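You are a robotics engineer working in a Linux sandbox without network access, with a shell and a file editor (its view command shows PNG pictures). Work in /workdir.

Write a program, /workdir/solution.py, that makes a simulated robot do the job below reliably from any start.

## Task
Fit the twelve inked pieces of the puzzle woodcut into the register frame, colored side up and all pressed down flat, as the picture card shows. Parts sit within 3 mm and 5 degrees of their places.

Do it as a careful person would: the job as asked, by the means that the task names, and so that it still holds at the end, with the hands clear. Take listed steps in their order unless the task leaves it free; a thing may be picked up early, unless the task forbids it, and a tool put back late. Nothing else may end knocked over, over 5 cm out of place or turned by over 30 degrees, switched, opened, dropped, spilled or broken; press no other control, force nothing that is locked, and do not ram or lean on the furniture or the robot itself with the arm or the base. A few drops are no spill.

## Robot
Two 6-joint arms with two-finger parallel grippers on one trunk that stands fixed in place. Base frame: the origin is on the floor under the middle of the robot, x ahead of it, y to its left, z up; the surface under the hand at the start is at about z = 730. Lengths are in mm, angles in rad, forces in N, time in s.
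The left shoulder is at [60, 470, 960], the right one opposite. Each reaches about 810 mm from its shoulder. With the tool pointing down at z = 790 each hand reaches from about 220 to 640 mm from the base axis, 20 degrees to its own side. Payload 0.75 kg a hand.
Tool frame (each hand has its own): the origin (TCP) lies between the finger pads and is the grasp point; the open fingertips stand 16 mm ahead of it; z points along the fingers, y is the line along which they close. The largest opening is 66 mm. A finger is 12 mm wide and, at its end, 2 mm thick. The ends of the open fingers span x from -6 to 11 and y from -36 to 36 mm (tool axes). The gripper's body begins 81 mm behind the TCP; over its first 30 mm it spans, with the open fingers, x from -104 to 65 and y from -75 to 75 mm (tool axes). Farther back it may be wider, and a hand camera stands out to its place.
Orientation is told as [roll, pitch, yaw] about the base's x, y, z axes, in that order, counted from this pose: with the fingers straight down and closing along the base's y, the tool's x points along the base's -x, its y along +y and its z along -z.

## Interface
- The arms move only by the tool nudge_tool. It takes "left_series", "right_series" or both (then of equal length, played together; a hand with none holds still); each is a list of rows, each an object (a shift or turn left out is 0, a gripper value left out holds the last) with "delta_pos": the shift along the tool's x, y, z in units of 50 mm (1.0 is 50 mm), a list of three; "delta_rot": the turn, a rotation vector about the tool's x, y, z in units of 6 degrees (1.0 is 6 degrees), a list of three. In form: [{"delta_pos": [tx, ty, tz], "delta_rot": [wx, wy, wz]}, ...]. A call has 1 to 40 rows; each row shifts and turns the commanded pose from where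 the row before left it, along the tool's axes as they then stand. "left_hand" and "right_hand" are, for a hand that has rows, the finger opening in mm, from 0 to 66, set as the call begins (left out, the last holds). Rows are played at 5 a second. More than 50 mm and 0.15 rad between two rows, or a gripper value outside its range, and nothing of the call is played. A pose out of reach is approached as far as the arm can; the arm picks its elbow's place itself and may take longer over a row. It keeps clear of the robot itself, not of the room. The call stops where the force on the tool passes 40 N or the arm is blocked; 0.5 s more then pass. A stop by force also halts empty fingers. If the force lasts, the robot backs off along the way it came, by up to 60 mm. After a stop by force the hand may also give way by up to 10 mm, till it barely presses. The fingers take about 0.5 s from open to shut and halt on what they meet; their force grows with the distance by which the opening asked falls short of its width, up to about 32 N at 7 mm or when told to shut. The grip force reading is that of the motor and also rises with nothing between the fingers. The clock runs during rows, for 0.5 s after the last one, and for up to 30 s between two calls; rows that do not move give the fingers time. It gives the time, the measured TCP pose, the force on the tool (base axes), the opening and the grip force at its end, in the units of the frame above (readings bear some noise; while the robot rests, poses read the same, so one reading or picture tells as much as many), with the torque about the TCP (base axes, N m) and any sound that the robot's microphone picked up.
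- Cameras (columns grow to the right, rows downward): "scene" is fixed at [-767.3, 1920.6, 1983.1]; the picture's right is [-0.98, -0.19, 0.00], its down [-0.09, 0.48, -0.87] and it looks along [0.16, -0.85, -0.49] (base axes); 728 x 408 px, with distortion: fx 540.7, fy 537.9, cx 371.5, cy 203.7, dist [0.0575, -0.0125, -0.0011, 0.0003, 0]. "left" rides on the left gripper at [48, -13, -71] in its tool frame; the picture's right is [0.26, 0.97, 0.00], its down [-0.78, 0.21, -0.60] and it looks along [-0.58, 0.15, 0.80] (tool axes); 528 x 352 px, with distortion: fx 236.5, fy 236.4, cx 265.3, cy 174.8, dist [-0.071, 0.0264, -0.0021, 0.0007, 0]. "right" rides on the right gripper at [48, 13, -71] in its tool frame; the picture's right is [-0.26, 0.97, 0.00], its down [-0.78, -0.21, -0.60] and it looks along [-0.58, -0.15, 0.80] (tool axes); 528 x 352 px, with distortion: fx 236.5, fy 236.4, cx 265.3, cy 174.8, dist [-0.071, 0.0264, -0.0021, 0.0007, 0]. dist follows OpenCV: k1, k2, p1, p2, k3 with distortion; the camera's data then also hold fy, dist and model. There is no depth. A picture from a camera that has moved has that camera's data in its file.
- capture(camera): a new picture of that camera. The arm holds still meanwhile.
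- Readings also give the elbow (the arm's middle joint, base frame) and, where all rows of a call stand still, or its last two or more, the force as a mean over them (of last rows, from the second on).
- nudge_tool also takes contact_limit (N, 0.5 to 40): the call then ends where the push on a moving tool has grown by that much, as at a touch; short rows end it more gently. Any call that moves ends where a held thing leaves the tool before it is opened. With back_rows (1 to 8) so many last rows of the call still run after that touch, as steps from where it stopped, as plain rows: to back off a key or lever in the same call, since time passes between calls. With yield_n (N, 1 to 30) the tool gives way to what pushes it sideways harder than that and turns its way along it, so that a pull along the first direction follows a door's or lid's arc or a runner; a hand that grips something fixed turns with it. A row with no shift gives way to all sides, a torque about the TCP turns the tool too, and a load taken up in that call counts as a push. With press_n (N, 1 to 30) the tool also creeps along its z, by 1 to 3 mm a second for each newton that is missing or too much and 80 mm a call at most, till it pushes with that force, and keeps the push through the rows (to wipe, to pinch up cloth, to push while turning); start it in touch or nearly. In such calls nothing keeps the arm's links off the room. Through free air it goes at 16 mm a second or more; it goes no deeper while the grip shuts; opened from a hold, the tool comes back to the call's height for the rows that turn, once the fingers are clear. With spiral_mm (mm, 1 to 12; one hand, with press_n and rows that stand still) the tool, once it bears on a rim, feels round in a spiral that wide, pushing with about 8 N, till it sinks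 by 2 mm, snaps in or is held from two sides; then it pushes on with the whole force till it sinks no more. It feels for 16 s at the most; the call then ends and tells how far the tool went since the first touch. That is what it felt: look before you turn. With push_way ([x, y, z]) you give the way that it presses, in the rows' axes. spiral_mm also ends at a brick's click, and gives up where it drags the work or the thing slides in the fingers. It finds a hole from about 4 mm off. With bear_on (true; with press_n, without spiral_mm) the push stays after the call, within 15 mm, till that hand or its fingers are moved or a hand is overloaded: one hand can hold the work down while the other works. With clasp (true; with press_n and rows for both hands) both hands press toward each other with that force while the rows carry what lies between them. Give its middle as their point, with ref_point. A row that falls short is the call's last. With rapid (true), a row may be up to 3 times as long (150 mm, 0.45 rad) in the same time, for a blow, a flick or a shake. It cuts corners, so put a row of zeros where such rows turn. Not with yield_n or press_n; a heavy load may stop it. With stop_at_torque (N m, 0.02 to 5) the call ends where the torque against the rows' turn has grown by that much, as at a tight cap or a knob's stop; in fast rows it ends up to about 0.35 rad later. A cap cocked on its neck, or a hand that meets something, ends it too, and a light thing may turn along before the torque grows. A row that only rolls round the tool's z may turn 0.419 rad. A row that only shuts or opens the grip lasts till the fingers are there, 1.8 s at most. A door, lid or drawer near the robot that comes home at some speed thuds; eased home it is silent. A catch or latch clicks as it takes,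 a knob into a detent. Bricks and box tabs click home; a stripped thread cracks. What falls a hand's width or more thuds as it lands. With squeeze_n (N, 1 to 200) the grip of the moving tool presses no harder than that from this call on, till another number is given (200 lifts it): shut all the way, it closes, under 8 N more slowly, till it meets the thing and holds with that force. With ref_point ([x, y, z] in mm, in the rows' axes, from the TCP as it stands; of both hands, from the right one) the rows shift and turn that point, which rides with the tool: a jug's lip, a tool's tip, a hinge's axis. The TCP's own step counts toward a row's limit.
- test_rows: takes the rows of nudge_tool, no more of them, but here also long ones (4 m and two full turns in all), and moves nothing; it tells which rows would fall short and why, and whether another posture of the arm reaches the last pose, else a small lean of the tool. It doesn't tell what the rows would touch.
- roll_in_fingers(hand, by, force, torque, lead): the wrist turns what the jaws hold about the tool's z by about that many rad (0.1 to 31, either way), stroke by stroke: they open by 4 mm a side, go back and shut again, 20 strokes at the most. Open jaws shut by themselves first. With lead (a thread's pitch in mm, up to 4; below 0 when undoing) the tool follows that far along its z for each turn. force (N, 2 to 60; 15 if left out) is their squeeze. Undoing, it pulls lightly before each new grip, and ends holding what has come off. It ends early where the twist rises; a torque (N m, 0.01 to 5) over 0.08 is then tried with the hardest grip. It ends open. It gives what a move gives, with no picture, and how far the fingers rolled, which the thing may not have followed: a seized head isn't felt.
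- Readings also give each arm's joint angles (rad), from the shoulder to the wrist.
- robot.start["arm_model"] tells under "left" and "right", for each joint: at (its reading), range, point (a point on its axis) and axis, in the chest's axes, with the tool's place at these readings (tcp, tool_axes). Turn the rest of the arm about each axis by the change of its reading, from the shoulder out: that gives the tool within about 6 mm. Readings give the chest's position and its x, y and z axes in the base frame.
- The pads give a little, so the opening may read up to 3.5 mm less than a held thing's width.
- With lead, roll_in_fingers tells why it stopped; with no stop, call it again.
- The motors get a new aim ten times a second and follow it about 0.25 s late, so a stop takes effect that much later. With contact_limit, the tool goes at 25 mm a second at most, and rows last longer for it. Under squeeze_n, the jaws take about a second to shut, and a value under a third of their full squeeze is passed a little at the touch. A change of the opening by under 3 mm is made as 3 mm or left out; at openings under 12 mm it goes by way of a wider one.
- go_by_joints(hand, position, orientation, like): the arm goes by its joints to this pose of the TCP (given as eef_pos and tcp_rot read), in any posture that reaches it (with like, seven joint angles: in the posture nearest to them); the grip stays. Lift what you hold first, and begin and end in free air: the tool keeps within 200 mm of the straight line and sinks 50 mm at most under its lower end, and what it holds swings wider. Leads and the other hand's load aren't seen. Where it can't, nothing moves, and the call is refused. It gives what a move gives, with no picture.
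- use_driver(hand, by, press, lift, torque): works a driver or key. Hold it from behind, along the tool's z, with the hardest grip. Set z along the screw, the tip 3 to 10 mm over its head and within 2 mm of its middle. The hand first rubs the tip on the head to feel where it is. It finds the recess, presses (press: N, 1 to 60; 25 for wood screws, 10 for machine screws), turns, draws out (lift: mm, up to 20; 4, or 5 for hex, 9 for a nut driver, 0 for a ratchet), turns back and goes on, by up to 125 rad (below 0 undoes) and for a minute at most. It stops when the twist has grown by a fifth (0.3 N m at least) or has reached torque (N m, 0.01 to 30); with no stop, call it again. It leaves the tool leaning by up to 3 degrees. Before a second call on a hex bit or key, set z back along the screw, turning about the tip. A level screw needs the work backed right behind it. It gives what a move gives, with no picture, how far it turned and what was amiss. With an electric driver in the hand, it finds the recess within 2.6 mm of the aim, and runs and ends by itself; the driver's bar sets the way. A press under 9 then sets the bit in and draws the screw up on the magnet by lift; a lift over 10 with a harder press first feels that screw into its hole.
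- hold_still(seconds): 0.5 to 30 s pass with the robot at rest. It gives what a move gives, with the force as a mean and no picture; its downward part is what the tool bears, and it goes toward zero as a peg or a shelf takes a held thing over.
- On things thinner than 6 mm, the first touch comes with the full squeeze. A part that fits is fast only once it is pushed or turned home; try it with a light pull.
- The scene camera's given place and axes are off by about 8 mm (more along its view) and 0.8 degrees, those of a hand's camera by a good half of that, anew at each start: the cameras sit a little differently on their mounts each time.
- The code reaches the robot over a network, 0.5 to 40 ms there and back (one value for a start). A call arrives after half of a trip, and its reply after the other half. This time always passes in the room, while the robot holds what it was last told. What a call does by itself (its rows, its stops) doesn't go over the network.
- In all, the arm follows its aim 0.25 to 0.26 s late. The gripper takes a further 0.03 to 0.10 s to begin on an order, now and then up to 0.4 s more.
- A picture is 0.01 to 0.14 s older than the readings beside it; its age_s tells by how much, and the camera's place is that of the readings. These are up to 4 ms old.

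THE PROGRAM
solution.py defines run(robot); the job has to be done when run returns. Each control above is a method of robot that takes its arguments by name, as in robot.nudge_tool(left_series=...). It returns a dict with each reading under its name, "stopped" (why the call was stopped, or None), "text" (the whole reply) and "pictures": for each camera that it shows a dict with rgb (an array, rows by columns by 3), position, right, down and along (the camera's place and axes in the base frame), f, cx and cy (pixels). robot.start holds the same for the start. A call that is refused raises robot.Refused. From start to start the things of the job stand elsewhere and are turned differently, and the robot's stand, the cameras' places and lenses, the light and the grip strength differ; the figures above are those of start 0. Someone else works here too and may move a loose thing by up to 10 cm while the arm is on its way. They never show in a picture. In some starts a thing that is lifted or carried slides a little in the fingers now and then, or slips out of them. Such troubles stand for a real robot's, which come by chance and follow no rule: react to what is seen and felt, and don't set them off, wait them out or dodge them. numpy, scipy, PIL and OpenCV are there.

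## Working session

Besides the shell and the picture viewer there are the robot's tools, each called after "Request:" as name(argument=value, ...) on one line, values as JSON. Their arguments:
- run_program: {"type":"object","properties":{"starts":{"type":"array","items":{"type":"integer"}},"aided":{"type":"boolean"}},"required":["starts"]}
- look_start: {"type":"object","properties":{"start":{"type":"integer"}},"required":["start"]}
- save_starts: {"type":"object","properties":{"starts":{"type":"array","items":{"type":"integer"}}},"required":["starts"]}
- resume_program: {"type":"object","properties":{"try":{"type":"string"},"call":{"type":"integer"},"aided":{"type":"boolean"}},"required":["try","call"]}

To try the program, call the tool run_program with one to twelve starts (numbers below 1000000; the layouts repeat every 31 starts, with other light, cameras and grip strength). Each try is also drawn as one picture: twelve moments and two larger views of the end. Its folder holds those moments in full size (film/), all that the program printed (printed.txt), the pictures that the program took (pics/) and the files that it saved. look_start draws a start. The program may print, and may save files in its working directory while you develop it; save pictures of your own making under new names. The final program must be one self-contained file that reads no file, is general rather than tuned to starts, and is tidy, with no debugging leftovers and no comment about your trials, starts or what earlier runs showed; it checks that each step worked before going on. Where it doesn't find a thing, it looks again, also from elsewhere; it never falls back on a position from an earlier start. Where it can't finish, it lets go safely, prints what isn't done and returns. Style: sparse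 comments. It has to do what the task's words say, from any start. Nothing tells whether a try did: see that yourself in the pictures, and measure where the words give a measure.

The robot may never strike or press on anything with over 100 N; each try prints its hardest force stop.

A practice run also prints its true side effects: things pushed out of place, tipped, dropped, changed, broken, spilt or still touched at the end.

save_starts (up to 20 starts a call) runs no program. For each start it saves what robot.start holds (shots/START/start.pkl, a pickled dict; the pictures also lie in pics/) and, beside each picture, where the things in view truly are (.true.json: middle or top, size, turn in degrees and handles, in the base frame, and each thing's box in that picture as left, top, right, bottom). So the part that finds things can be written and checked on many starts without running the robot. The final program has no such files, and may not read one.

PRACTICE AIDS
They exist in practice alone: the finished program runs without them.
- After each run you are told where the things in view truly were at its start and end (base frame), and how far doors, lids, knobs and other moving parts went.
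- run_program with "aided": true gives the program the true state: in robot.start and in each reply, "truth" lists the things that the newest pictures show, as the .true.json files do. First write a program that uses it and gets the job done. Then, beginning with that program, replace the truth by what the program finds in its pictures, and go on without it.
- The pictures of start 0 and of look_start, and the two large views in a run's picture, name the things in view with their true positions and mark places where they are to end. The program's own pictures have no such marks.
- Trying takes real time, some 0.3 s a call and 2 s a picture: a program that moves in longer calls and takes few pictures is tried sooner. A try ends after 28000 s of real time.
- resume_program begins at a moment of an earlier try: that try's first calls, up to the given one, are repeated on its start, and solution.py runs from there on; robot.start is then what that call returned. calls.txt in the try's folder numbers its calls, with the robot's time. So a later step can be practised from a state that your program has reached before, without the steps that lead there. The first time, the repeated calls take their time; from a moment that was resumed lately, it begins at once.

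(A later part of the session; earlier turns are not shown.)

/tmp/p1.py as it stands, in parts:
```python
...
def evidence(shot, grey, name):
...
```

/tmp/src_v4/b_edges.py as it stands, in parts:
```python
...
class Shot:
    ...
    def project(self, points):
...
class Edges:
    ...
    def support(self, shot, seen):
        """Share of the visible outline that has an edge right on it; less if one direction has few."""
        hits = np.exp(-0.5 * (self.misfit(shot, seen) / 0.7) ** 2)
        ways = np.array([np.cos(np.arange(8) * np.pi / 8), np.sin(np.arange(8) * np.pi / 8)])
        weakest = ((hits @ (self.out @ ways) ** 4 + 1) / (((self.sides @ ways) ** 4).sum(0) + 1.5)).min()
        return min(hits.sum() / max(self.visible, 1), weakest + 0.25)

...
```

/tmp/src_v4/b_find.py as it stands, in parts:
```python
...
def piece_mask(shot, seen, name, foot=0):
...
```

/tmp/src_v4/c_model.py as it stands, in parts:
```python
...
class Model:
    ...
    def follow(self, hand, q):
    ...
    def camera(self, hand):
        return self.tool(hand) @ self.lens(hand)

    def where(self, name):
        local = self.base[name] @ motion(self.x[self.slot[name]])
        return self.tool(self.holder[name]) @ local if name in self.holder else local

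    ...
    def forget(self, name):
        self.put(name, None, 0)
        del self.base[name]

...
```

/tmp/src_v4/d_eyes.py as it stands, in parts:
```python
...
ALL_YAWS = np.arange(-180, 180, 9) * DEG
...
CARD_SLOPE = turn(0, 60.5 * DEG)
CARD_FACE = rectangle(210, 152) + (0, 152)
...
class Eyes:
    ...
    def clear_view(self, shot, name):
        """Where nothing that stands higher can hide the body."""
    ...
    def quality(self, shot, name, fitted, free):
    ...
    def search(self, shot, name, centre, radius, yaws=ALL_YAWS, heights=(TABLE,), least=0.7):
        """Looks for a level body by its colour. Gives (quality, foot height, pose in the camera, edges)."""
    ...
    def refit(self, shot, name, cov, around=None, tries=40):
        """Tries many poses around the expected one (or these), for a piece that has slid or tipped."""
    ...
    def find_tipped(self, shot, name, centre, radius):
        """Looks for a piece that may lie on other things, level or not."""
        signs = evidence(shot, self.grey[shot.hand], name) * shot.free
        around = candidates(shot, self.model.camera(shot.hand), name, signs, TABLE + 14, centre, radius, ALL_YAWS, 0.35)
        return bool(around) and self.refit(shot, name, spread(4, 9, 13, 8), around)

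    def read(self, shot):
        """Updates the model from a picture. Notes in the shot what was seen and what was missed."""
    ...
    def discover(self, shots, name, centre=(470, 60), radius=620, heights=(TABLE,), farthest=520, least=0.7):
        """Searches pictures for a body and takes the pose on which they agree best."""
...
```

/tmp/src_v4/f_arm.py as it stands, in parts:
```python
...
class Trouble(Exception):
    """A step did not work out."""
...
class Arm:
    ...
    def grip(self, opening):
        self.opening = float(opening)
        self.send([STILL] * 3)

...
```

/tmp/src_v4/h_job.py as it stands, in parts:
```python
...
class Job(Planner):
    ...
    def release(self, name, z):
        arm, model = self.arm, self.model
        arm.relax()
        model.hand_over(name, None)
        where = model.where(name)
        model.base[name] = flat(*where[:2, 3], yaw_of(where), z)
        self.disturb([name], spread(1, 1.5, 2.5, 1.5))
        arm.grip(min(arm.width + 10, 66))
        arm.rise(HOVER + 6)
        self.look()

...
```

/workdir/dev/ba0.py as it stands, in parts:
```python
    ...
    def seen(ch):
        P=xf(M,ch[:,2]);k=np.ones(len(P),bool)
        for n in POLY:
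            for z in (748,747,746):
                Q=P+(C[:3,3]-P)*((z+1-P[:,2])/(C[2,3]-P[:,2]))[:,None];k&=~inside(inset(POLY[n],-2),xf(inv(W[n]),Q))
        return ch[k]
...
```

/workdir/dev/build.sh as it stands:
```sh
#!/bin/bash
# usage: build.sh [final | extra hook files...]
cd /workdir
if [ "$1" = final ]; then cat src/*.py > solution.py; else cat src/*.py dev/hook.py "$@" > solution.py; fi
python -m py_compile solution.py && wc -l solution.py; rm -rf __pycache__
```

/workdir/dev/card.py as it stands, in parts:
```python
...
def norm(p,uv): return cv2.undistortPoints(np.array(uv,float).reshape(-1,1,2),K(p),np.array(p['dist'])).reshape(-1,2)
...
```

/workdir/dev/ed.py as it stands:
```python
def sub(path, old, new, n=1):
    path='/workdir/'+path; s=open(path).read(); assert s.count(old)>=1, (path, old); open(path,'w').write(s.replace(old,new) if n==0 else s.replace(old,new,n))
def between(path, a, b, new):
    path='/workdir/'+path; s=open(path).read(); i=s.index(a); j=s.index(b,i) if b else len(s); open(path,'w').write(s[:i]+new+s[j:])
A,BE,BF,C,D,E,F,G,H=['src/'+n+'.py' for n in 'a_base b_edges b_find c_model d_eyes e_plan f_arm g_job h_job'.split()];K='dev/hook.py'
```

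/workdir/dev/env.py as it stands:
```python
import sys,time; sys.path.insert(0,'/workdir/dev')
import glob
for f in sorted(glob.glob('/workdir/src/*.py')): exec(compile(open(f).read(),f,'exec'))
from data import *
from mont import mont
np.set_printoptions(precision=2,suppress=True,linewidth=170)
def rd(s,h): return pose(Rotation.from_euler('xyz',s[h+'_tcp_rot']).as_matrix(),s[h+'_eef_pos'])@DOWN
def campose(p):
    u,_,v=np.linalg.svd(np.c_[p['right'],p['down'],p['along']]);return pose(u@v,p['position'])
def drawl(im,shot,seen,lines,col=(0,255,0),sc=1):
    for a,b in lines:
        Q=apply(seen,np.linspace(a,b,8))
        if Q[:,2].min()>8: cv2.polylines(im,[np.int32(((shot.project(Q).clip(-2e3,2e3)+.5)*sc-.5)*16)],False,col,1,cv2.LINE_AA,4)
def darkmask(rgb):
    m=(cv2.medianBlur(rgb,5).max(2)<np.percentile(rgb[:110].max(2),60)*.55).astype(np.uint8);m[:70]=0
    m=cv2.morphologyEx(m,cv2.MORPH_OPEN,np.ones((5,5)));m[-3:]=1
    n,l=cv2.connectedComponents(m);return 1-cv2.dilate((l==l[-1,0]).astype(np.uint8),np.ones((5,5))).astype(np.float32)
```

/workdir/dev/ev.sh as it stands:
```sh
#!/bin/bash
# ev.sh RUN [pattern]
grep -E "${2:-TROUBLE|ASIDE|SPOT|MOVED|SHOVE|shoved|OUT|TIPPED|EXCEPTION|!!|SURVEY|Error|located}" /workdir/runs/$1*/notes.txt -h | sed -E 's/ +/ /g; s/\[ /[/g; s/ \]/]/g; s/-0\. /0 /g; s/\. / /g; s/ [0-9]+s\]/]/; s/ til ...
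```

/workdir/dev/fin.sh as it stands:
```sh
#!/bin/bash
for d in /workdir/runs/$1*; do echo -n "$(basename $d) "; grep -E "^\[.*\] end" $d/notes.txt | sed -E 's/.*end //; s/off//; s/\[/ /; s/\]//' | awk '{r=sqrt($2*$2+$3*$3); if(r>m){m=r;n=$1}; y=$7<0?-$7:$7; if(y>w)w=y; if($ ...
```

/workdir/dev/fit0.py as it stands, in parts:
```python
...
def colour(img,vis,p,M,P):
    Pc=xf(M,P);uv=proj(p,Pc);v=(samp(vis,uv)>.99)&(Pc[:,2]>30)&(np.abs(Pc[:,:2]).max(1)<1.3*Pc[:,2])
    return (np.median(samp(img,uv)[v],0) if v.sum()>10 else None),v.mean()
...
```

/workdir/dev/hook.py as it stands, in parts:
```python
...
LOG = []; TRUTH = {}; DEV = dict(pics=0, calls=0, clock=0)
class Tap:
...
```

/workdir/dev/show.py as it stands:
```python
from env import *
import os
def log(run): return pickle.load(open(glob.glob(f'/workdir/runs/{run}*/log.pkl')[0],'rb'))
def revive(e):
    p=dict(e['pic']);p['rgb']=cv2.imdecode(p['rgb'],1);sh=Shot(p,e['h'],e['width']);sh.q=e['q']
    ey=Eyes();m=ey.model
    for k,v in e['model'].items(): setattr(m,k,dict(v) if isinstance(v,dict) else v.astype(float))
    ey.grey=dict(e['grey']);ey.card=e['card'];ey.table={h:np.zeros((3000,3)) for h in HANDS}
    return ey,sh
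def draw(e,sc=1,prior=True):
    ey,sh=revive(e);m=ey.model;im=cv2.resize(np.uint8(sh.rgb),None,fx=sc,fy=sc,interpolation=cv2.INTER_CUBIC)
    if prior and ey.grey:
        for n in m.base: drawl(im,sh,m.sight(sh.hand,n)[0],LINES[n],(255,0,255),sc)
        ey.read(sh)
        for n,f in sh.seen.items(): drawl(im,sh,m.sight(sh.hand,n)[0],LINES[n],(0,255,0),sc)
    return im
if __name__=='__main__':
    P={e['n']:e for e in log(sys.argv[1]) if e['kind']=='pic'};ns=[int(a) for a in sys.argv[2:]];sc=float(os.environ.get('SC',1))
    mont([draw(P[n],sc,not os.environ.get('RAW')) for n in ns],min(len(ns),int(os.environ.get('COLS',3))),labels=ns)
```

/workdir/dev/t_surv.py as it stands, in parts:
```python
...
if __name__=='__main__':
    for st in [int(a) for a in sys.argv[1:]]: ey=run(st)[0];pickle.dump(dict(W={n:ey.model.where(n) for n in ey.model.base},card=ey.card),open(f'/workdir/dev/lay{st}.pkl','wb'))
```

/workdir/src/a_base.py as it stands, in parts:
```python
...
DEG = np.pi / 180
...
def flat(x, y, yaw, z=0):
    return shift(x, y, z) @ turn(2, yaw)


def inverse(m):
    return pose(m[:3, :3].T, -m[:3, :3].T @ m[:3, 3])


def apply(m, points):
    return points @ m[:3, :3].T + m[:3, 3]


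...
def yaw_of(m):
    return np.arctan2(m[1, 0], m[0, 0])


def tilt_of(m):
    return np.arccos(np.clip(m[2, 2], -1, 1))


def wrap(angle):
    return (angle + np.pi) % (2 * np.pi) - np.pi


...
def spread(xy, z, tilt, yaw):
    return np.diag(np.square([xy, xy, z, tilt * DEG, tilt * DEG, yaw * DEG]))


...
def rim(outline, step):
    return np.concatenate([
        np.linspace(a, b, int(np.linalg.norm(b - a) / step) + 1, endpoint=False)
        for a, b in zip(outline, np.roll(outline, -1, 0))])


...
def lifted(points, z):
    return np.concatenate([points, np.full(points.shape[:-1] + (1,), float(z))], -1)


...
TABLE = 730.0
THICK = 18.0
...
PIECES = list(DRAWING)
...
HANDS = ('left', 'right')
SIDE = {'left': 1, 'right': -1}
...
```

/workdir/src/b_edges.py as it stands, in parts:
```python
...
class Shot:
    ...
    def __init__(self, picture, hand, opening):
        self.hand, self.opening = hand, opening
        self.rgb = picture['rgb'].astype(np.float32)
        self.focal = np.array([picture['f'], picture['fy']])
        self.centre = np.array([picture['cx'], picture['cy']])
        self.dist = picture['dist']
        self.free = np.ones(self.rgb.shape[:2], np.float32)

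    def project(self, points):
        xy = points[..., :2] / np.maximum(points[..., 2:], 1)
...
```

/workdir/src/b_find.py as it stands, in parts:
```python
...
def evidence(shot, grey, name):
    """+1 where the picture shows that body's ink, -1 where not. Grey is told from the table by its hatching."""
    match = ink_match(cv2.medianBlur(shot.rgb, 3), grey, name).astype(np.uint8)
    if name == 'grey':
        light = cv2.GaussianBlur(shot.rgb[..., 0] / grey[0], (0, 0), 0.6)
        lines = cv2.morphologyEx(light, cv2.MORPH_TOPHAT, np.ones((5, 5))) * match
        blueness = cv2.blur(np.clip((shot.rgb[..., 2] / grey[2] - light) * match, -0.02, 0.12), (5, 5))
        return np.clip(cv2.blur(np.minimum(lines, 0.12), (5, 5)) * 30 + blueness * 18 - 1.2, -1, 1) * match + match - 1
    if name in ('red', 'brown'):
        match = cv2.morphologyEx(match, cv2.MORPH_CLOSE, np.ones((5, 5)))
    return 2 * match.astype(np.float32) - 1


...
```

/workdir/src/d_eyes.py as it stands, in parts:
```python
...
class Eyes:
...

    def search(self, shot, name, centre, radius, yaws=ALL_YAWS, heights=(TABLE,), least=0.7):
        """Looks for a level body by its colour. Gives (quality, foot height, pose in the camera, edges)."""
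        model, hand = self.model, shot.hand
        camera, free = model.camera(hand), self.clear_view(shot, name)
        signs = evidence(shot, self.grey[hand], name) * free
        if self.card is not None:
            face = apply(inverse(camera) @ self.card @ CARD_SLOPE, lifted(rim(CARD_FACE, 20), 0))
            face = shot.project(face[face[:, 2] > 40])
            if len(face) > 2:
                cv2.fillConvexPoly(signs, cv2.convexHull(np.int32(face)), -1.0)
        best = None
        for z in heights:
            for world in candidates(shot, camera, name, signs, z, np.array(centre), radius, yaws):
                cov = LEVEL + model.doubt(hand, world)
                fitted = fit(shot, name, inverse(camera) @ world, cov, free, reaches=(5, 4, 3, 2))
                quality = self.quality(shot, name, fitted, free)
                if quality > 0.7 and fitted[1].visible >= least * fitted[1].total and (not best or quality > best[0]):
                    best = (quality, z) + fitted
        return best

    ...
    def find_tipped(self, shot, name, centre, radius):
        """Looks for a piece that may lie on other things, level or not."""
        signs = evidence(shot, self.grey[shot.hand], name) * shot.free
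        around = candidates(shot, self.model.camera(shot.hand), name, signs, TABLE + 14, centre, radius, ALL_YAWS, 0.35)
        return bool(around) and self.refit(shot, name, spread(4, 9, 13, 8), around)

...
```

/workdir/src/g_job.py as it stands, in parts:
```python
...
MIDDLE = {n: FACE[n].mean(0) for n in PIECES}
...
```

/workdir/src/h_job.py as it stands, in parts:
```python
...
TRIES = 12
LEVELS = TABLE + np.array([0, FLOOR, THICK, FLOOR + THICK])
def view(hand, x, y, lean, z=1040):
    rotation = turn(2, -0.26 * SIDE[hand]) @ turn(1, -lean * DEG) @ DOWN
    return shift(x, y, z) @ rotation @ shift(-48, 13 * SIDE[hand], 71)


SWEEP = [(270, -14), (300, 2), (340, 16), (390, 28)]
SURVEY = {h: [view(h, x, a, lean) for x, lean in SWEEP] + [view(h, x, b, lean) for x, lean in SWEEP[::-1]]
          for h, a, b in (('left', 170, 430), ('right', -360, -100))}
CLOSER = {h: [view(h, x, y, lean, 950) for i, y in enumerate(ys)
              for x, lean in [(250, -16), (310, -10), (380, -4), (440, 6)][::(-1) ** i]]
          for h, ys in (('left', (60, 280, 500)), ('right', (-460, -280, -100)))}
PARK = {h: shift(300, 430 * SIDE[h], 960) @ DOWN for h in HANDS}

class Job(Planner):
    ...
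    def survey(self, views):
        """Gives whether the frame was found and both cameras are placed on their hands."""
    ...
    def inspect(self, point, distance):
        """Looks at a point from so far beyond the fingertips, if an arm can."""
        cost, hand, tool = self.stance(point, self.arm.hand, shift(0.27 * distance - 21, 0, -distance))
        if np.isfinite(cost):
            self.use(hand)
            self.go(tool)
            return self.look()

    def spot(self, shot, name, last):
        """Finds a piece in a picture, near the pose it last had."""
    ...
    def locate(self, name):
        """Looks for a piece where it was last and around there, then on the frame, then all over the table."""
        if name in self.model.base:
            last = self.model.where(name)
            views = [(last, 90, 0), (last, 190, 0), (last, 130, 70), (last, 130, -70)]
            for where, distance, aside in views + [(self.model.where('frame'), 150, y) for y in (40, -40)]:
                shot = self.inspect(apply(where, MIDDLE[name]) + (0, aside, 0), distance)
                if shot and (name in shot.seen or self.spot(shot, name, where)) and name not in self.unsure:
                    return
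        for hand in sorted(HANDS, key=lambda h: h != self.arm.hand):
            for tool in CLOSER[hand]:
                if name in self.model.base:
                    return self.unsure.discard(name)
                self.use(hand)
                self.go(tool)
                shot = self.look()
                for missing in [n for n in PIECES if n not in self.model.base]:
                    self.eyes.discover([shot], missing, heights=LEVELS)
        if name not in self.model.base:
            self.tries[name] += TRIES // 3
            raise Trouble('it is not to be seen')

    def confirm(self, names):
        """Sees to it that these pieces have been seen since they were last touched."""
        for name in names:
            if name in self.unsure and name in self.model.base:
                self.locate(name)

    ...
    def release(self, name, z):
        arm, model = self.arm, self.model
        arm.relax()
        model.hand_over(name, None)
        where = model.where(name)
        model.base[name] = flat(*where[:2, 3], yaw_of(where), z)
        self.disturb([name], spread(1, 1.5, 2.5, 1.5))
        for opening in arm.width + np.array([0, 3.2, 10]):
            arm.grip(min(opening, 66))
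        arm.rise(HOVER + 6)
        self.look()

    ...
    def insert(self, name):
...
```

```bash
cd /workdir/dev; cat > /tmp/e2.py <<'EOF'
import sys; sys.path.insert(0,'/workdir/dev')
from ed import *
sub(BF, """        return np.clip(cv2.blur(np.minimum(lines, 0.12), (5, 5)) * 30 + blueness * 18 - 1.2, -1, 1) * match + match - 1
""", """        hatching = 90 * cv2.blur(np.minimum(lines, 0.12), (5, 5)) + 54 * blueness
        grain = np.median(np.r_[0, hatching[match * shot.free > 0]])
        return np.float32(np.where(match, np.clip(hatching - grain - 1.05, -1, 1), -1))
""")
between(H, "        for hand in sorted(HANDS, key=lambda h: h != self.arm.hand):\n            for tool in CLOSER", "    def confirm(self", '''        sweep = self.tries[name] // (TRIES // 3) % 3
        for point in SPOTS[::-SIDE[self.arm.hand]] + ((0, 0, 0), (45, 75, 0), (-40, -50, 0))[sweep]:
            if name in self.model.base:
                break
            if shot := self.inspect(point, (150, 110, 190)[sweep]):
                for missing in [n for n in PIECES if n not in self.model.base]:
                    self.eyes.discover([shot], missing, heights=LEVELS)
        if name not in self.model.base:
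            self.tries[name] += TRIES // 3
            raise Trouble('it is not to be seen')
        self.unsure.discard(name)

''')
sub(H, "PARK = {h:", "SPOTS = np.array([(x, y, TABLE + THICK) for i, y in enumerate(range(-380, 560, 150)) for x in (290, 430, 570)[::(-1) ** i]])\nPARK = {h:")
EOF
python /tmp/e2.py; cat > x_sweep.py <<'EOF'
def run(robot):
    job = Job(Tap(robot)); job.survey(SURVEY); m = job.model
    print('missing', [n for n in PIECES if n not in m.base])
    T = dict(TRUTH); none = 0
    hits = {n: [] for n in PIECES}
    for sweep in range(3):
        c = Counter(); bad = Counter(); t0 = DEV['clock']; none = 0
        for point in SPOTS[::-SIDE[job.arm.hand]] + ((0, 0, 0), (45, 75, 0), (-40, -50, 0))[sweep]:
            try: shot = job.inspect(point, (150, 110, 190)[sweep])
            except Trouble as t: print('trouble', point, t); continue
            if not shot: none += 1; continue
            for n in PIECES:
                keep = m.base.pop(n, None)
                h = job.eyes.search(shot, n, (470, 60), 620)
                if keep is not None: m.base[n] = keep
                if h and np.linalg.norm(h[2][:3, 3]) < 520:
                    w = m.camera(shot.hand) @ h[2]; t = TRUTH[n]
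                    ok = np.linalg.norm(w[:2, 3] - t['centre'][:2]) < 12 and abs(wrap(yaw_of(w) - t['yaw'] * DEG)) < .2
                    c[n] += ok; bad[n] += not ok
        print(sweep, 'none', none, 'time', round(DEV['clock'] - t0), ' '.join(f'{n[:4]} {c[n]}' + f'!{bad[n]}' * bool(bad[n]) for n in PIECES))
    pickle.dump(LOG, open('log.pkl', 'wb'))
EOF
cd ..; dev/build.sh dev/x_sweep.py; dev/fin.sh 025; grep -h -A12 "letting green" runs/025_start1[01]/notes.txt | head -0; for r in 10 11 12 14; do dev/ev.sh 025_start$r "letting (green|brown|white|pink|red)|RELEASED (green|brown|white|pink|red)" | awk '{printf "%s %s %s %s %s | ", $3,$4,$6,$7,$8; if($3=="RELEASED")print ""}'; done; dev/ev.sh 025_start10 "grip" | sed -n 5,16p
```

```text
2151 solution.py
025_start10 max off 2.1 red yaw 1.9 z 0.1
025_start11 max off 2.1 white yaw 0.6 z 0.1
025_start12 max off 1.8 white yaw 1.3 z 0.1
025_start14 max off 2.1 red yaw 1.8 z 0.1
letting green [0.3 0.1 7.6 | RELEASED green [0.2 -0.5 0 | 
letting brown [0.5 -0.2 5.9 | RELEASED brown [-0.1 -1.3 0.1 | 
letting white [0 0.1 7.9 | RELEASED white [0.9 0 0.1 | 
letting red [-0.3 0.2 6.8 | RELEASED red [-1.4 -1.5 0.1 | 
letting pink [-0.1 -1 6.8 | RELEASED pink [-0.9 -1.5 0.1 | 
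letting green [0.6 0.4 8.7 | RELEASED green [1.7 0.6 0.1 | 
letting brown [0.3 0.1 9.5 | RELEASED brown [-0.9 3.2 0 | 
letting white [297 -54.5 730.3 | RELEASED white [297 -54 730 | 
letting white [-0.3 -0.4 6.5 | RELEASED white [1.8 -1.7 0 | 
letting red [0.1 0.4 7.6 | RELEASED red [-0.5 -0.4 0.1 | 
letting pink [0.4 0.1 10 | RELEASED pink [-1.1 -1.8 0 | 
letting green [-0.7 0.5 7 | RELEASED green [-0.3 0.6 0.1 | 
letting brown [0.3 0.5 10.4 | RELEASED brown [1.3 1.1 0 | 
letting white [298.2 -47 730.1 | RELEASED white [298.1 -47.6 730 | 
letting white [-0.9 0.3 7.5 | RELEASED white [-2.1 -1.9 0 | 
letting red [-0.7 0.5 7.2 | RELEASED red [0.6 -0.9 0 | 
letting pink [298.4 -48.1 730.1 | RELEASED pink [298.6 -48.3 730 | 
letting pink [0.8 0.6 7.3 | RELEASED pink [-1.2 -0.1 0 | 
letting green [-0.6 1.9 1.9 | RELEASED green [-0.3 1.7 0 | 
letting brown [0.2 0.1 7.1 | RELEASED brown [-0.9 0.1 0 | 
letting white [0.1 -0.1 10 | RELEASED white [-3.6 -2.4 0 | 
letting red [0.7 0.3 6.7 | RELEASED red [-0.4 -2.1 0.1 | 
letting pink [0.5 0.1 8.9 | RELEASED pink [0.1 -0.3 0.1 | 
[41 p18] grip 66 -> 65.5 0.0
[43 p19] grip 0 -> 0.0 17.6
[50 p21] grip 0 -> 33.9 22.0
[63 p26] grip 33.9 -> 34.6 1.6
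[64 p26] grip 37.1 -> 37.8 0.0
[65 p26] grip 43.9 -> 43.8 0.0
[73 p28] grip 0 -> 22.0 22.0
[86 p33] grip 22.0 -> 22.8 1.5
[87 p33] grip 25.2 -> 25.9 0.0
[88 p33] grip 32.0 -> 31.8 0.1
[95 p35] grip 0 -> 48.3 22.1
[109 p40] grip 48.3 -> 49.0 1.8
```

Request:
run_program(starts=[14,6], aided=true)

```text
start 14: the program ran to its end; ended at 293 s after 173 calls; force stops 0; side effects: none; picture: runs/026_start14/film.png
truly, at the start (base frame, mm): grey woodcut piece middle [616.0, 197.0, 739.0], turned -84.0 degrees; blue woodcut piece middle [451.0, 206.0, 739.0], turned -146.0 degrees; teal woodcut piece middle [626.0, -141.0, 739.0], turned 98.0 degrees; green woodcut piece middle [521.0, -306.0, 739.0], turned 94.0 degrees; brown woodcut piece middle [392.0, -296.0, 739.0], turned -114.0 degrees; yellow woodcut piece middle [472.0, 319.0, 739.0], turned 123.0 degrees; white woodcut piece middle [535.0, -129.0, 739.0], turned -20.0 degrees; pink woodcut piece middle [370.0, -91.0, 739.0], turned -98.0 degrees; red woodcut piece middle [293.0, 109.0, 739.0], turned 61.0 degrees; black woodcut piece middle [235.0, 30.0, 739.0], turned -72.0 degrees; purple woodcut piece middle [360.0, 391.0, 739.0], turned -58.0 degrees; orange woodcut piece middle [273.0, 186.0, 739.0], turned -176.0 degrees
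truly, at the end (base frame, mm): grey woodcut piece middle [616.0, 197.0, 739.0], turned -84.0 degrees; blue woodcut piece middle [451.0, 206.0, 739.0], turned -146.0 degrees; teal woodcut piece middle [626.0, -141.0, 739.0], turned 98.0 degrees; green woodcut piece middle [521.0, -306.0, 739.0], turned 94.0 degrees; brown woodcut piece middle [392.0, -296.0, 739.0], turned -114.0 degrees; yellow woodcut piece middle [472.0, 319.0, 739.0], turned 123.0 degrees; white woodcut piece middle [535.0, -129.0, 739.0], turned -20.0 degrees; red woodcut piece middle [293.0, 109.0, 739.0], turned 61.0 degrees; black woodcut piece middle [235.0, 30.0, 739.0], turned -72.0 degrees; purple woodcut piece middle [360.0, 391.0, 739.0], turned -58.0 degrees; orange woodcut piece middle [273.0, 186.0, 739.0], turned -176.0 degrees; scrap tray middle [350.0, 560.0, 745.0], turned -90.0 degrees; knurled end nut middle [550.0, 660.0, 738.0], turned -90.0 degrees; roller handle middle [560.0, 740.0, 752.0], turned -90.0 degrees; roller spindle middle [380.0, 850.0, 846.0], turned -90.0 degrees
missing []
0 none 0 time 95 grey 5!1 blue 4!1 teal 5 gree 4 brow 4 yell 6 whit 3 pink 2 red 4 blac 1 purp 1 oran 4
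1 none 0 time 74 grey 6 blue 3 teal 6 gree 2 brow 1 yell 2 whit 2 pink 4 red 2 blac 1 purp 2 oran 1
2 none 0 time 82 grey 7!1 blue 7!1 teal 5 gree 6 brow 5 yell 4 whit 5 pink 2 red 6 blac 0 purp 4 oran 5

start 6: the program ran to its end; ended at 302 s after 173 calls; force stops 0; side effects: none; picture: runs/026_start6/film.png
truly, at the start (base frame, mm): grey woodcut piece middle [707.0, 301.0, 739.0], turned 98.0 degrees; blue woodcut piece middle [292.0, 197.0, 739.0], turned 65.0 degrees; teal woodcut piece middle [514.0, -154.0, 739.0], turned -35.0 degrees; green woodcut piece middle [354.0, -273.0, 739.0], turned -43.0 degrees; brown woodcut piece middle [465.0, -319.0, 739.0], turned 123.0 degrees; yellow woodcut piece middle [352.0, 32.0, 739.0], turned -126.0 degrees; white woodcut piece middle [414.0, -152.0, 739.0], turned 1.0 degrees; pink woodcut piece middle [557.0, -335.0, 739.0], turned 19.0 degrees; red woodcut piece middle [594.0, -33.0, 739.0], turned 2.0 degrees; black woodcut piece middle [675.0, -261.0, 739.0], turned -164.0 degrees; purple woodcut piece middle [376.0, 323.0, 739.0], turned -149.0 degrees; orange woodcut piece middle [440.0, 221.0, 739.0], turned -29.0 degrees
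truly, at the end (base frame, mm): grey woodcut piece middle [707.0, 301.0, 739.0], turned 98.0 degrees; blue woodcut piece middle [292.0, 197.0, 739.0], turned 65.0 degrees; teal woodcut piece middle [514.0, -154.0, 739.0], turned -35.0 degrees; green woodcut piece middle [354.0, -273.0, 739.0], turned -43.0 degrees; brown woodcut piece middle [465.0, -319.0, 739.0], turned 123.0 degrees; yellow woodcut piece middle [352.0, 32.0, 739.0], turned -126.0 degrees; white woodcut piece middle [414.0, -152.0, 739.0], turned 1.0 degrees; red woodcut piece middle [594.0, -33.0, 739.0], turned 2.0 degrees; black woodcut piece middle [675.0, -261.0, 739.0], turned -164.0 degrees; purple woodcut piece middle [376.0, 323.0, 739.0], turned -149.0 degrees; orange woodcut piece middle [440.0, 221.0, 739.0], turned -29.0 degrees; scrap tray middle [400.0, 510.0, 745.0], turned -90.0 degrees; knurled end nut middle [600.0, 610.0, 738.0], turned -90.0 degrees; roller handle middle [610.0, 690.0, 752.0], turned -90.0 degrees; roller spindle middle [430.0, 800.0, 846.0], turned -90.0 degrees
missing ['grey']
0 none 0 time 103 grey 0!1 blue 3!1 teal 2 gree 3 brow 3 yell 4 whit 5 pink 3 red 5 blac 2 purp 0!2 oran 5
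1 none 0 time 76 grey 0!2 blue 1 teal 3!1 gree 2 brow 1 yell 1 whit 2 pink 2 red 5 blac 3 purp 0!2 oran 1
2 none 0 time 81 grey 0!1 blue 4!1 teal 6 gree 3 brow 1 yell 3 whit 2 pink 5 red 3 blac 2 purp 0!2 oran 7
```

```bash
cd /workdir/dev; export OMP_NUM_THREADS=1 OPENBLAS_NUM_THREADS=1; cat > t_g6.py <<'EOF'
from show import *
L=[e for e in log('026_start6') if e['kind']=='pic']
for e in L[20:]:
    for n,t in (('grey',(707,301)),('purple',(376,323))):
        ey,sh=revive(e); m=ey.model; m.follow(sh.hand,sh.q); c=apply(inverse(m.camera(sh.hand)),np.r_[t,748.]); u=sh.project(c[None])[0]
        if not(20<u[0]<508 and 10<u[1]<200 and c[2]>0): continue
        ey.read(sh); m.base.pop(n,None)
        h=ey.search(sh,n,(470,60),620)
        w=h and m.camera(sh.hand)@h[2]
        print(e['n'],n,u.round(),round(np.linalg.norm(c)),h and (round(h[0],2),w[:2,3].round(),round(yaw_of(w)/DEG)), e['truth'].get(n,{}).get('yaw'))
EOF
python t_g6.py; dev=1; cd ..; dev/ev.sh 022_start6 | head -20
```

```text
29 grey [444. 190.] 542 None 98.0
30 grey [329. 165.] 473 None 98.0
31 purple [403. 154.] 419 (np.float64(0.99), array([363., 326.]), -148) -149.0
33 grey [ 29. 184.] 532 (np.float64(0.95), array([694., 308.]), 99) 98.0
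33 purple [223. 145.] 345 None -149.0
35 grey [354. 169.] 314 None 98.0
36 grey [209. 188.] 318 None 98.0
37 purple [204.  15.] 241 None -149.0
38 purple [243. 162.] 285 None -149.0
39 purple [ 67. 118.] 334 (np.float64(0.98), array([364., 326.]), -149) -149.0
41 grey [ 56. 151.] 371 (np.float64(0.72), array([696., 308.]), 99) 98.0
45 purple [111.  93.] 243 (np.float64(0.99), array([364., 326.]), -149) -149.0
47 grey [ 96. 136.] 278 (np.float64(0.78), array([696., 307.]), 100) 98.0
48 grey [273. 163.] 249 None 98.0
50 purple [305. 118.] 217 (np.float64(0.98), array([364., 326.]), -148) -149.0
53 grey [452. 129.] 279 (np.float64(0.9), array([694., 306.]), 98) 98.0
71 grey [507. 180.] 593 None 98.0
72 grey [373. 179.] 534 (np.float64(0.77), array([ 913., -320.]), 96) 98.0
73 purple [432. 166.] 464 (np.float64(0.98), array([364., 326.]), -149) -149.0
75 purple [189. 160.] 411 None -149.0
76 grey [121. 178.] 510 (np.float64(0.77), array([699., 304.]), -92) 98.0
76 purple [297. 143.] 407 None -149.0
77 grey [377. 172.] 386 None 98.0
78 grey [251. 199.] 373 None 98.0
79 purple [261.  68.] 281 (np.float64(0.96), array([364., 327.]), -149) -149.0
80 purple [287. 179.] 323 None -149.0
81 purple [128. 157.] 356 None -149.0
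82 purple [124.  34.] 315 None -149.0
83 grey [121. 172.] 405 None 98.0
[44 p20] SURVEY: missing []
[44 p20] SHOVE grey left [-27.7 -19.8 0.] at [695.5 305 730 0 0 99.8]
[54 p22] shoved grey by [-11.3 -23.3 -0.] at [684.2 281.7 730 0 0 126.4] unsure
[56 p23] located grey at [679 294.9 730 0 0 111.7] true [687 292 739.] yaw 111.0 tilt 0
[156 p55] SHOVE green right [-3.4 3 0.] off [1.7 1.9 -0.1 0 -0.1 1.6]
[165 p57] shoved green by [-3.5 2.2 0.] off [-0.8 -1.6 0 0 -0.1 -0.1] 
[167 p58] located blue off [-1.2 -0.9 0 0 0 -0.1] true [424 -10 748.] yaw -90.0 tilt 0
[230 p76] SHOVE brown right [-2.9 -0.9 0.] off [-1 1.7 0 0 0 -1.3]
[232 p77] SPOT brown False unknown true [448 -22 748.] yaw -91.0 tilt 0
[232 p77] MOVED brown off [-1.1 1.7 0 0 0 -1.3] true [448 -22 748.] yaw -91.0 tilt 0
[232 p77] shoved brown by [0 0 0.] off [-1.1 1.7 0 0 0 -1.3] unsure
[234 p78] located brown off [-1.1 1.7 0 0 0 -1.4] true [448 -22 748.] yaw -91.0 tilt 0
[320 p103] SHOVE brown left [-2.3 -1 0.] off [-1.2 0.7 0.1 0.1 0 -3.]
[322 p104] SPOT brown False unknown true [447 -22 748.] yaw -93.0 tilt 0
[322 p104] MOVED brown off [-1.2 0.7 0.1 0.1 0 -3.] true [447 -22 748.] yaw -93.0 tilt 0
[322 p104] shoved brown by [0 0 0.] off [-1.2 0.7 0.1 0.1 0 -3.] unsure
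[324 p105] located brown off [-1.3 0.6 0 0 0 -3.1] true [447 -22 748.] yaw -93.0 tilt 0
[324 p105] SHOVE purple left [1.2 0.9 0.] off [1.7 0.4 0 0 0 0.]
[333 p107] shoved purple by [0.4 0.3 0.] off [1.4 0.8 0 0 0 -0.] 
[335 p108] located brown off [-1.3 0.6 0 0 0 -3.1] true [447 -22 748.] yaw -93.0 tilt 0
```

```bash
cd /workdir; for p in 021 022 023 025; do cat runs/${p}_*/notes.txt | grep -E "RELEASED (green|brown|white|red|pink) off" | sed -E 's/.*RELEASED //; s/off//; s/\[/ /' | awk -v p=$p '{r=sqrt($2*$2+$3*$3); s[$1]+=r; c[$1]++; t+=r; n++; if(r>3)b++} END {printf "%s mean %.2f >3: %d/%d ",p,t/n,b,n; for(k in s) printf "%s %.1f ",k,s[k]/c[k]; print ""}'; done; grep -n "def locate" -A24 src/h_job.py
```

```text
021 mean 1.67 >3: 2/20 brown 2.7 red 1.2 white 1.2 pink 1.0 green 2.2 
022 mean 1.63 >3: 1/15 brown 2.6 red 1.3 white 1.4 pink 0.8 green 2.1 
023 mean 1.68 >3: 6/30 brown 2.8 red 0.8 white 0.7 pink 1.0 green 3.0 
025 mean 1.69 >3: 2/20 brown 1.8 red 1.5 white 2.6 pink 1.3 green 1.2 
120:    def locate(self, name):
121-        """Looks for a piece where it was last and around there, then on the frame, then all over the table."""
122-        if name in self.model.base:
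123-            last = self.model.where(name)
124-            views = [(last, 90, 0), (last, 190, 0), (last, 130, 70), (last, 130, -70)]
125-            for where, distance, aside in views + [(self.model.where('frame'), 150, y) for y in (40, -40)]:
126-                shot = self.inspect(apply(where, MIDDLE[name]) + (0, aside, 0), distance)
127-                if shot and (name in shot.seen or self.spot(shot, name, where)) and name not in self.unsure:
128-                    return
129-        sweep = self.tries[name] // (TRIES // 3) % 3
130-        for point in SPOTS[::-SIDE[self.arm.hand]] + ((0, 0, 0), (45, 75, 0), (-40, -50, 0))[sweep]:
131-            if name in self.model.base:
132-                break
133-            if shot := self.inspect(point, (150, 110, 190)[sweep]):
134-                for missing in [n for n in PIECES if n not in self.model.base]:
135-                    self.eyes.discover([shot], missing, heights=LEVELS)
136-        if name not in self.model.base:
137-            self.tries[name] += TRIES // 3
138-            raise Trouble('it is not to be seen')
139-        self.unsure.discard(name)
140-
141-    def confirm(self, names):
142-        """Sees to it that these pieces have been seen since they were last touched."""
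143-        for name in names:
144-            if name in self.unsure and name in self.model.base:
```

```bash
cd /workdir/dev; cat > /tmp/e3.py <<'EOF'
import sys; sys.path.insert(0,'/workdir/dev')
from ed import *
sub(H, """        for opening in arm.width + np.array([0, 3.2, 10]):
            arm.grip(min(opening, 66))
""", """        arm.grip(min(arm.width + 10, 66))
""")
between(H, "    def locate(self, name):", "    def confirm(self", '''    def revisit(self, name):
        """Looks for a piece where it was last and around there, then on the frame. Gives whether it is still known."""
        last = self.model.where(name)
        views = [(last, 90, 0), (last, 190, 0), (last, 130, 70), (last, 130, -70)]
        for where, distance, aside in views + [(self.model.where('frame'), 150, y) for y in (40, -40)]:
            shot = self.inspect(apply(where, MIDDLE[name]) + (0, aside, 0), distance)
            if shot and (name in shot.seen or self.spot(shot, name, where)) and name not in self.unsure:
                break
        self.unsure.discard(name)
        return name in self.model.base

    def locate(self, name):
        """Finds a piece again, if need be by sweeping the table, each time from other places."""
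        if name in self.model.base and self.revisit(name):
            return
        aside, distance = SWEEPS[self.tries[name] * len(SWEEPS) // TRIES % len(SWEEPS)]
        for point in SPOTS[::-SIDE[self.arm.hand]] + aside:
            shot = self.inspect(point, distance)
            for missing in PIECES:
                if shot and missing not in self.model.base and self.eyes.discover([shot], missing, heights=LEVELS):
                    self.unsure.add(missing)
            if name in self.model.base and self.revisit(name):
                return
        self.tries[name] += TRIES // len(SWEEPS)
        raise Trouble('it is not to be seen')

''')
sub(H, "SPOTS = np.array([(x, y, TABLE + THICK) for i, y in enumerate(range(-380, 560, 150)) for x in (290, 430, 570)[::(-1) ** i]])\n",
 "SPOTS = lifted(np.array([(x, y) for i, y in enumerate(range(-380, 560, 150)) for x in range(260, 700, 130)[::(-1) ** i]]), TABLE + THICK)\nSWEEPS = [((0, 0, 0), 150), ((45, 75, 0), 110), ((-30, -50, 0), 190)]\n")
sub(H, "SWEEP = [(270", "FAN = [(270")
sub(H, "for x, lean in SWEEP] + [view(h, x, b, lean) for x, lean in SWEEP[::-1]]", "for x, lean in FAN] + [view(h, x, b, lean) for x, lean in FAN[::-1]]")
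EOF
python /tmp/e3.py; grep -n "unsure" ../src/h_job.py | head -40
```

```text
33:        self.mounted, self.unsure, self.tight = set(), set(), set()
58:            if name in self.unsure or (name != 'frame' and self.inside(name) and self.rail_gap(name) < -1.5):
65:        self.unsure.discard(name)
76:            self.unsure.add(name)
127:            if shot and (name in shot.seen or self.spot(shot, name, where)) and name not in self.unsure:
129:        self.unsure.discard(name)
141:                    self.unsure.add(missing)
150:            if name in self.unsure and name in self.model.base:
179:                self.unsure.add(name)
323:        stray = self.inside(name) and not self.near_home(name, 1.7, 3) and name not in self.unsure
382:        if name in self.unsure or name not in self.model.base:
401:            self.unsure.add(name)
421:                self.unsure.add(name)
470:            if not self.next_piece() and not self.unsure:
```

```bash
cd /workdir/dev; export OMP_NUM_THREADS=1 OPENBLAS_NUM_THREADS=1; cat > t_fp.py <<'EOF'
from show import *
run=sys.argv[1]; L=[e for e in log(run) if e['kind']=='pic']; c=Counter()
for e in L[21::int(sys.argv[2])]:
    ey,sh=revive(e); m=ey.model; ey.read(sh)
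    t=[x['truth']['grey'] for x in L if 'grey' in x['truth'] and x['n']<=e['n']][-1]
    cam=m.camera(sh.hand); d=cam[:3,:3]@np.array([0,-.35,1]); p=cam[:3,3]+d*(748-cam[2,3])/d[2]
    if 'grey' in m.holder: continue
    for kind in ('search','tipped','refit'):
        ey,sh=revive(e); m=ey.model; ey.read(sh)
        if 'grey' in m.base: m.forget('grey')
        ok={'search':lambda:ey.discover([sh],'grey',heights=LEVELS),'tipped':lambda:ey.find_tipped(sh,'grey',p[:2],120),'refit':lambda:ey.refit(sh,'grey',spread(3,4,10,5),[flat(*p[:2],1,TABLE)])}[kind]()
        c['n']+=1/3
        if ok:
            w=m.where('grey'); good=np.linalg.norm(w[:2,3]-t['centre'][:2])<22
            c[kind,good]+=1
            if not good: print(e['n'],kind,w[:3,3].round(),round(tilt_of(w)/DEG),'q',round(ey.quality(sh,'grey',sh.seen['grey'],sh.free),2))
print(run,dict(c))
EOF
(python t_fp.py 026_start14 2; python t_fp.py 025_start10 4) > /tmp/a0.txt 2>&1 & (python t_fp.py 026_start6 2;  python t_fp.py 023_start2 4) > /tmp/a1.txt 2>&1; wait; cat /tmp/a0.txt /tmp/a1.txt
```

```text
24 tipped [ 536. -136.  738.] 5 q 0.92
54 search [528. -83. 757.] 0 q 0.79
54 tipped [ 531. -106.  744.] 4 q 0.86
64 search [ 511. -155.  757.] 0 q 0.84
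026_start14 {'n': 30.999999999999957, ('tipped', np.False_): 2, ('search', np.True_): 11, ('tipped', np.True_): 4, ('search', np.False_): 2}
025_start10 {'n': 25.999999999999975, ('tipped', np.True_): 8, ('search', np.True_): 2}
74 refit [248.  30. 726.] 33 q 0.81
76 search [687. 288. 739.] 0 q 0.79
026_start6 {'n': 30.999999999999957, ('refit', np.False_): 1, ('search', np.False_): 1}
023_start2 {'n': 31.999999999999954, ('search', np.True_): 6, ('tipped', np.True_): 8}
```

```bash
cd /workdir/dev; export OMP_NUM_THREADS=1 OPENBLAS_NUM_THREADS=1; grep -n "piece_mask" ../src/*.py; cat > /tmp/e4.py <<'EOF'
import sys; sys.path.insert(0,'/workdir/dev')
from ed import *
between(D, "    def search(self, shot", "        best = None\n        for z in heights", '''    def signs(self, shot, name, free):
        """Evidence of a body's ink, leaving out the card and other pieces that are seen whole."""
        signs = evidence(shot, self.grey[shot.hand], name) * free
        for other, (seen, edges) in shot.seen.items():
            if other not in (name, 'frame') and edges.support(shot, seen) > 0.85:
                signs[piece_mask(shot, seen, other, THICK) > 0] = -1
        if self.card is not None:
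            face = apply(inverse(self.model.camera(shot.hand)) @ self.card @ CARD_SLOPE, lifted(rim(CARD_FACE, 20), 0))
            face = shot.project(face[face[:, 2] > 40])
            if len(face) > 2:
                cv2.fillConvexPoly(signs, cv2.convexHull(np.int32(face)), -1.0)
        return signs

    def search(self, shot, name, centre, radius, yaws=ALL_YAWS, heights=(TABLE,), least=0.7):
        """Looks for a level body by its colour. Gives (quality, foot height, pose in the camera, edges)."""
        model, hand = self.model, shot.hand
        camera, free = model.camera(hand), self.clear_view(shot, name)
        signs = self.signs(shot, name, free)
''')
sub(D, "        best = None\n        for z in heights", "        best = None\n        for z in heights")
sub(D, """        signs = evidence(shot, self.grey[shot.hand], name) * shot.free
        around""", """        signs = self.signs(shot, name, shot.free)
        around""")
sub(BE, "        self.free = np.ones(self.rgb.shape[:2], np.float32)\n", "        self.free = np.ones(self.rgb.shape[:2], np.float32)\n        self.seen, self.missed = {}, {}\n")
EOF
python /tmp/e4.py; python t_fp.py 026_start14 2; cd ..; dev/build.sh
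```

```text
../src/b_find.py:30:def piece_mask(shot, seen, name, foot=0):
../src/d_eyes.py:54:                mask |= piece_mask(shot, model.sight(shot.hand, other)[0], other)
54 search [528. -83. 757.] 0 q 0.79
54 tipped [ 531. -106.  744.] 4 q 0.86
64 search [ 511. -155.  757.] 0 q 0.84
026_start14 {'n': 30.999999999999957, ('search', np.True_): 11, ('tipped', np.True_): 4, ('search', np.False_): 2, ('tipped', np.False_): 1}
2144 solution.py
```

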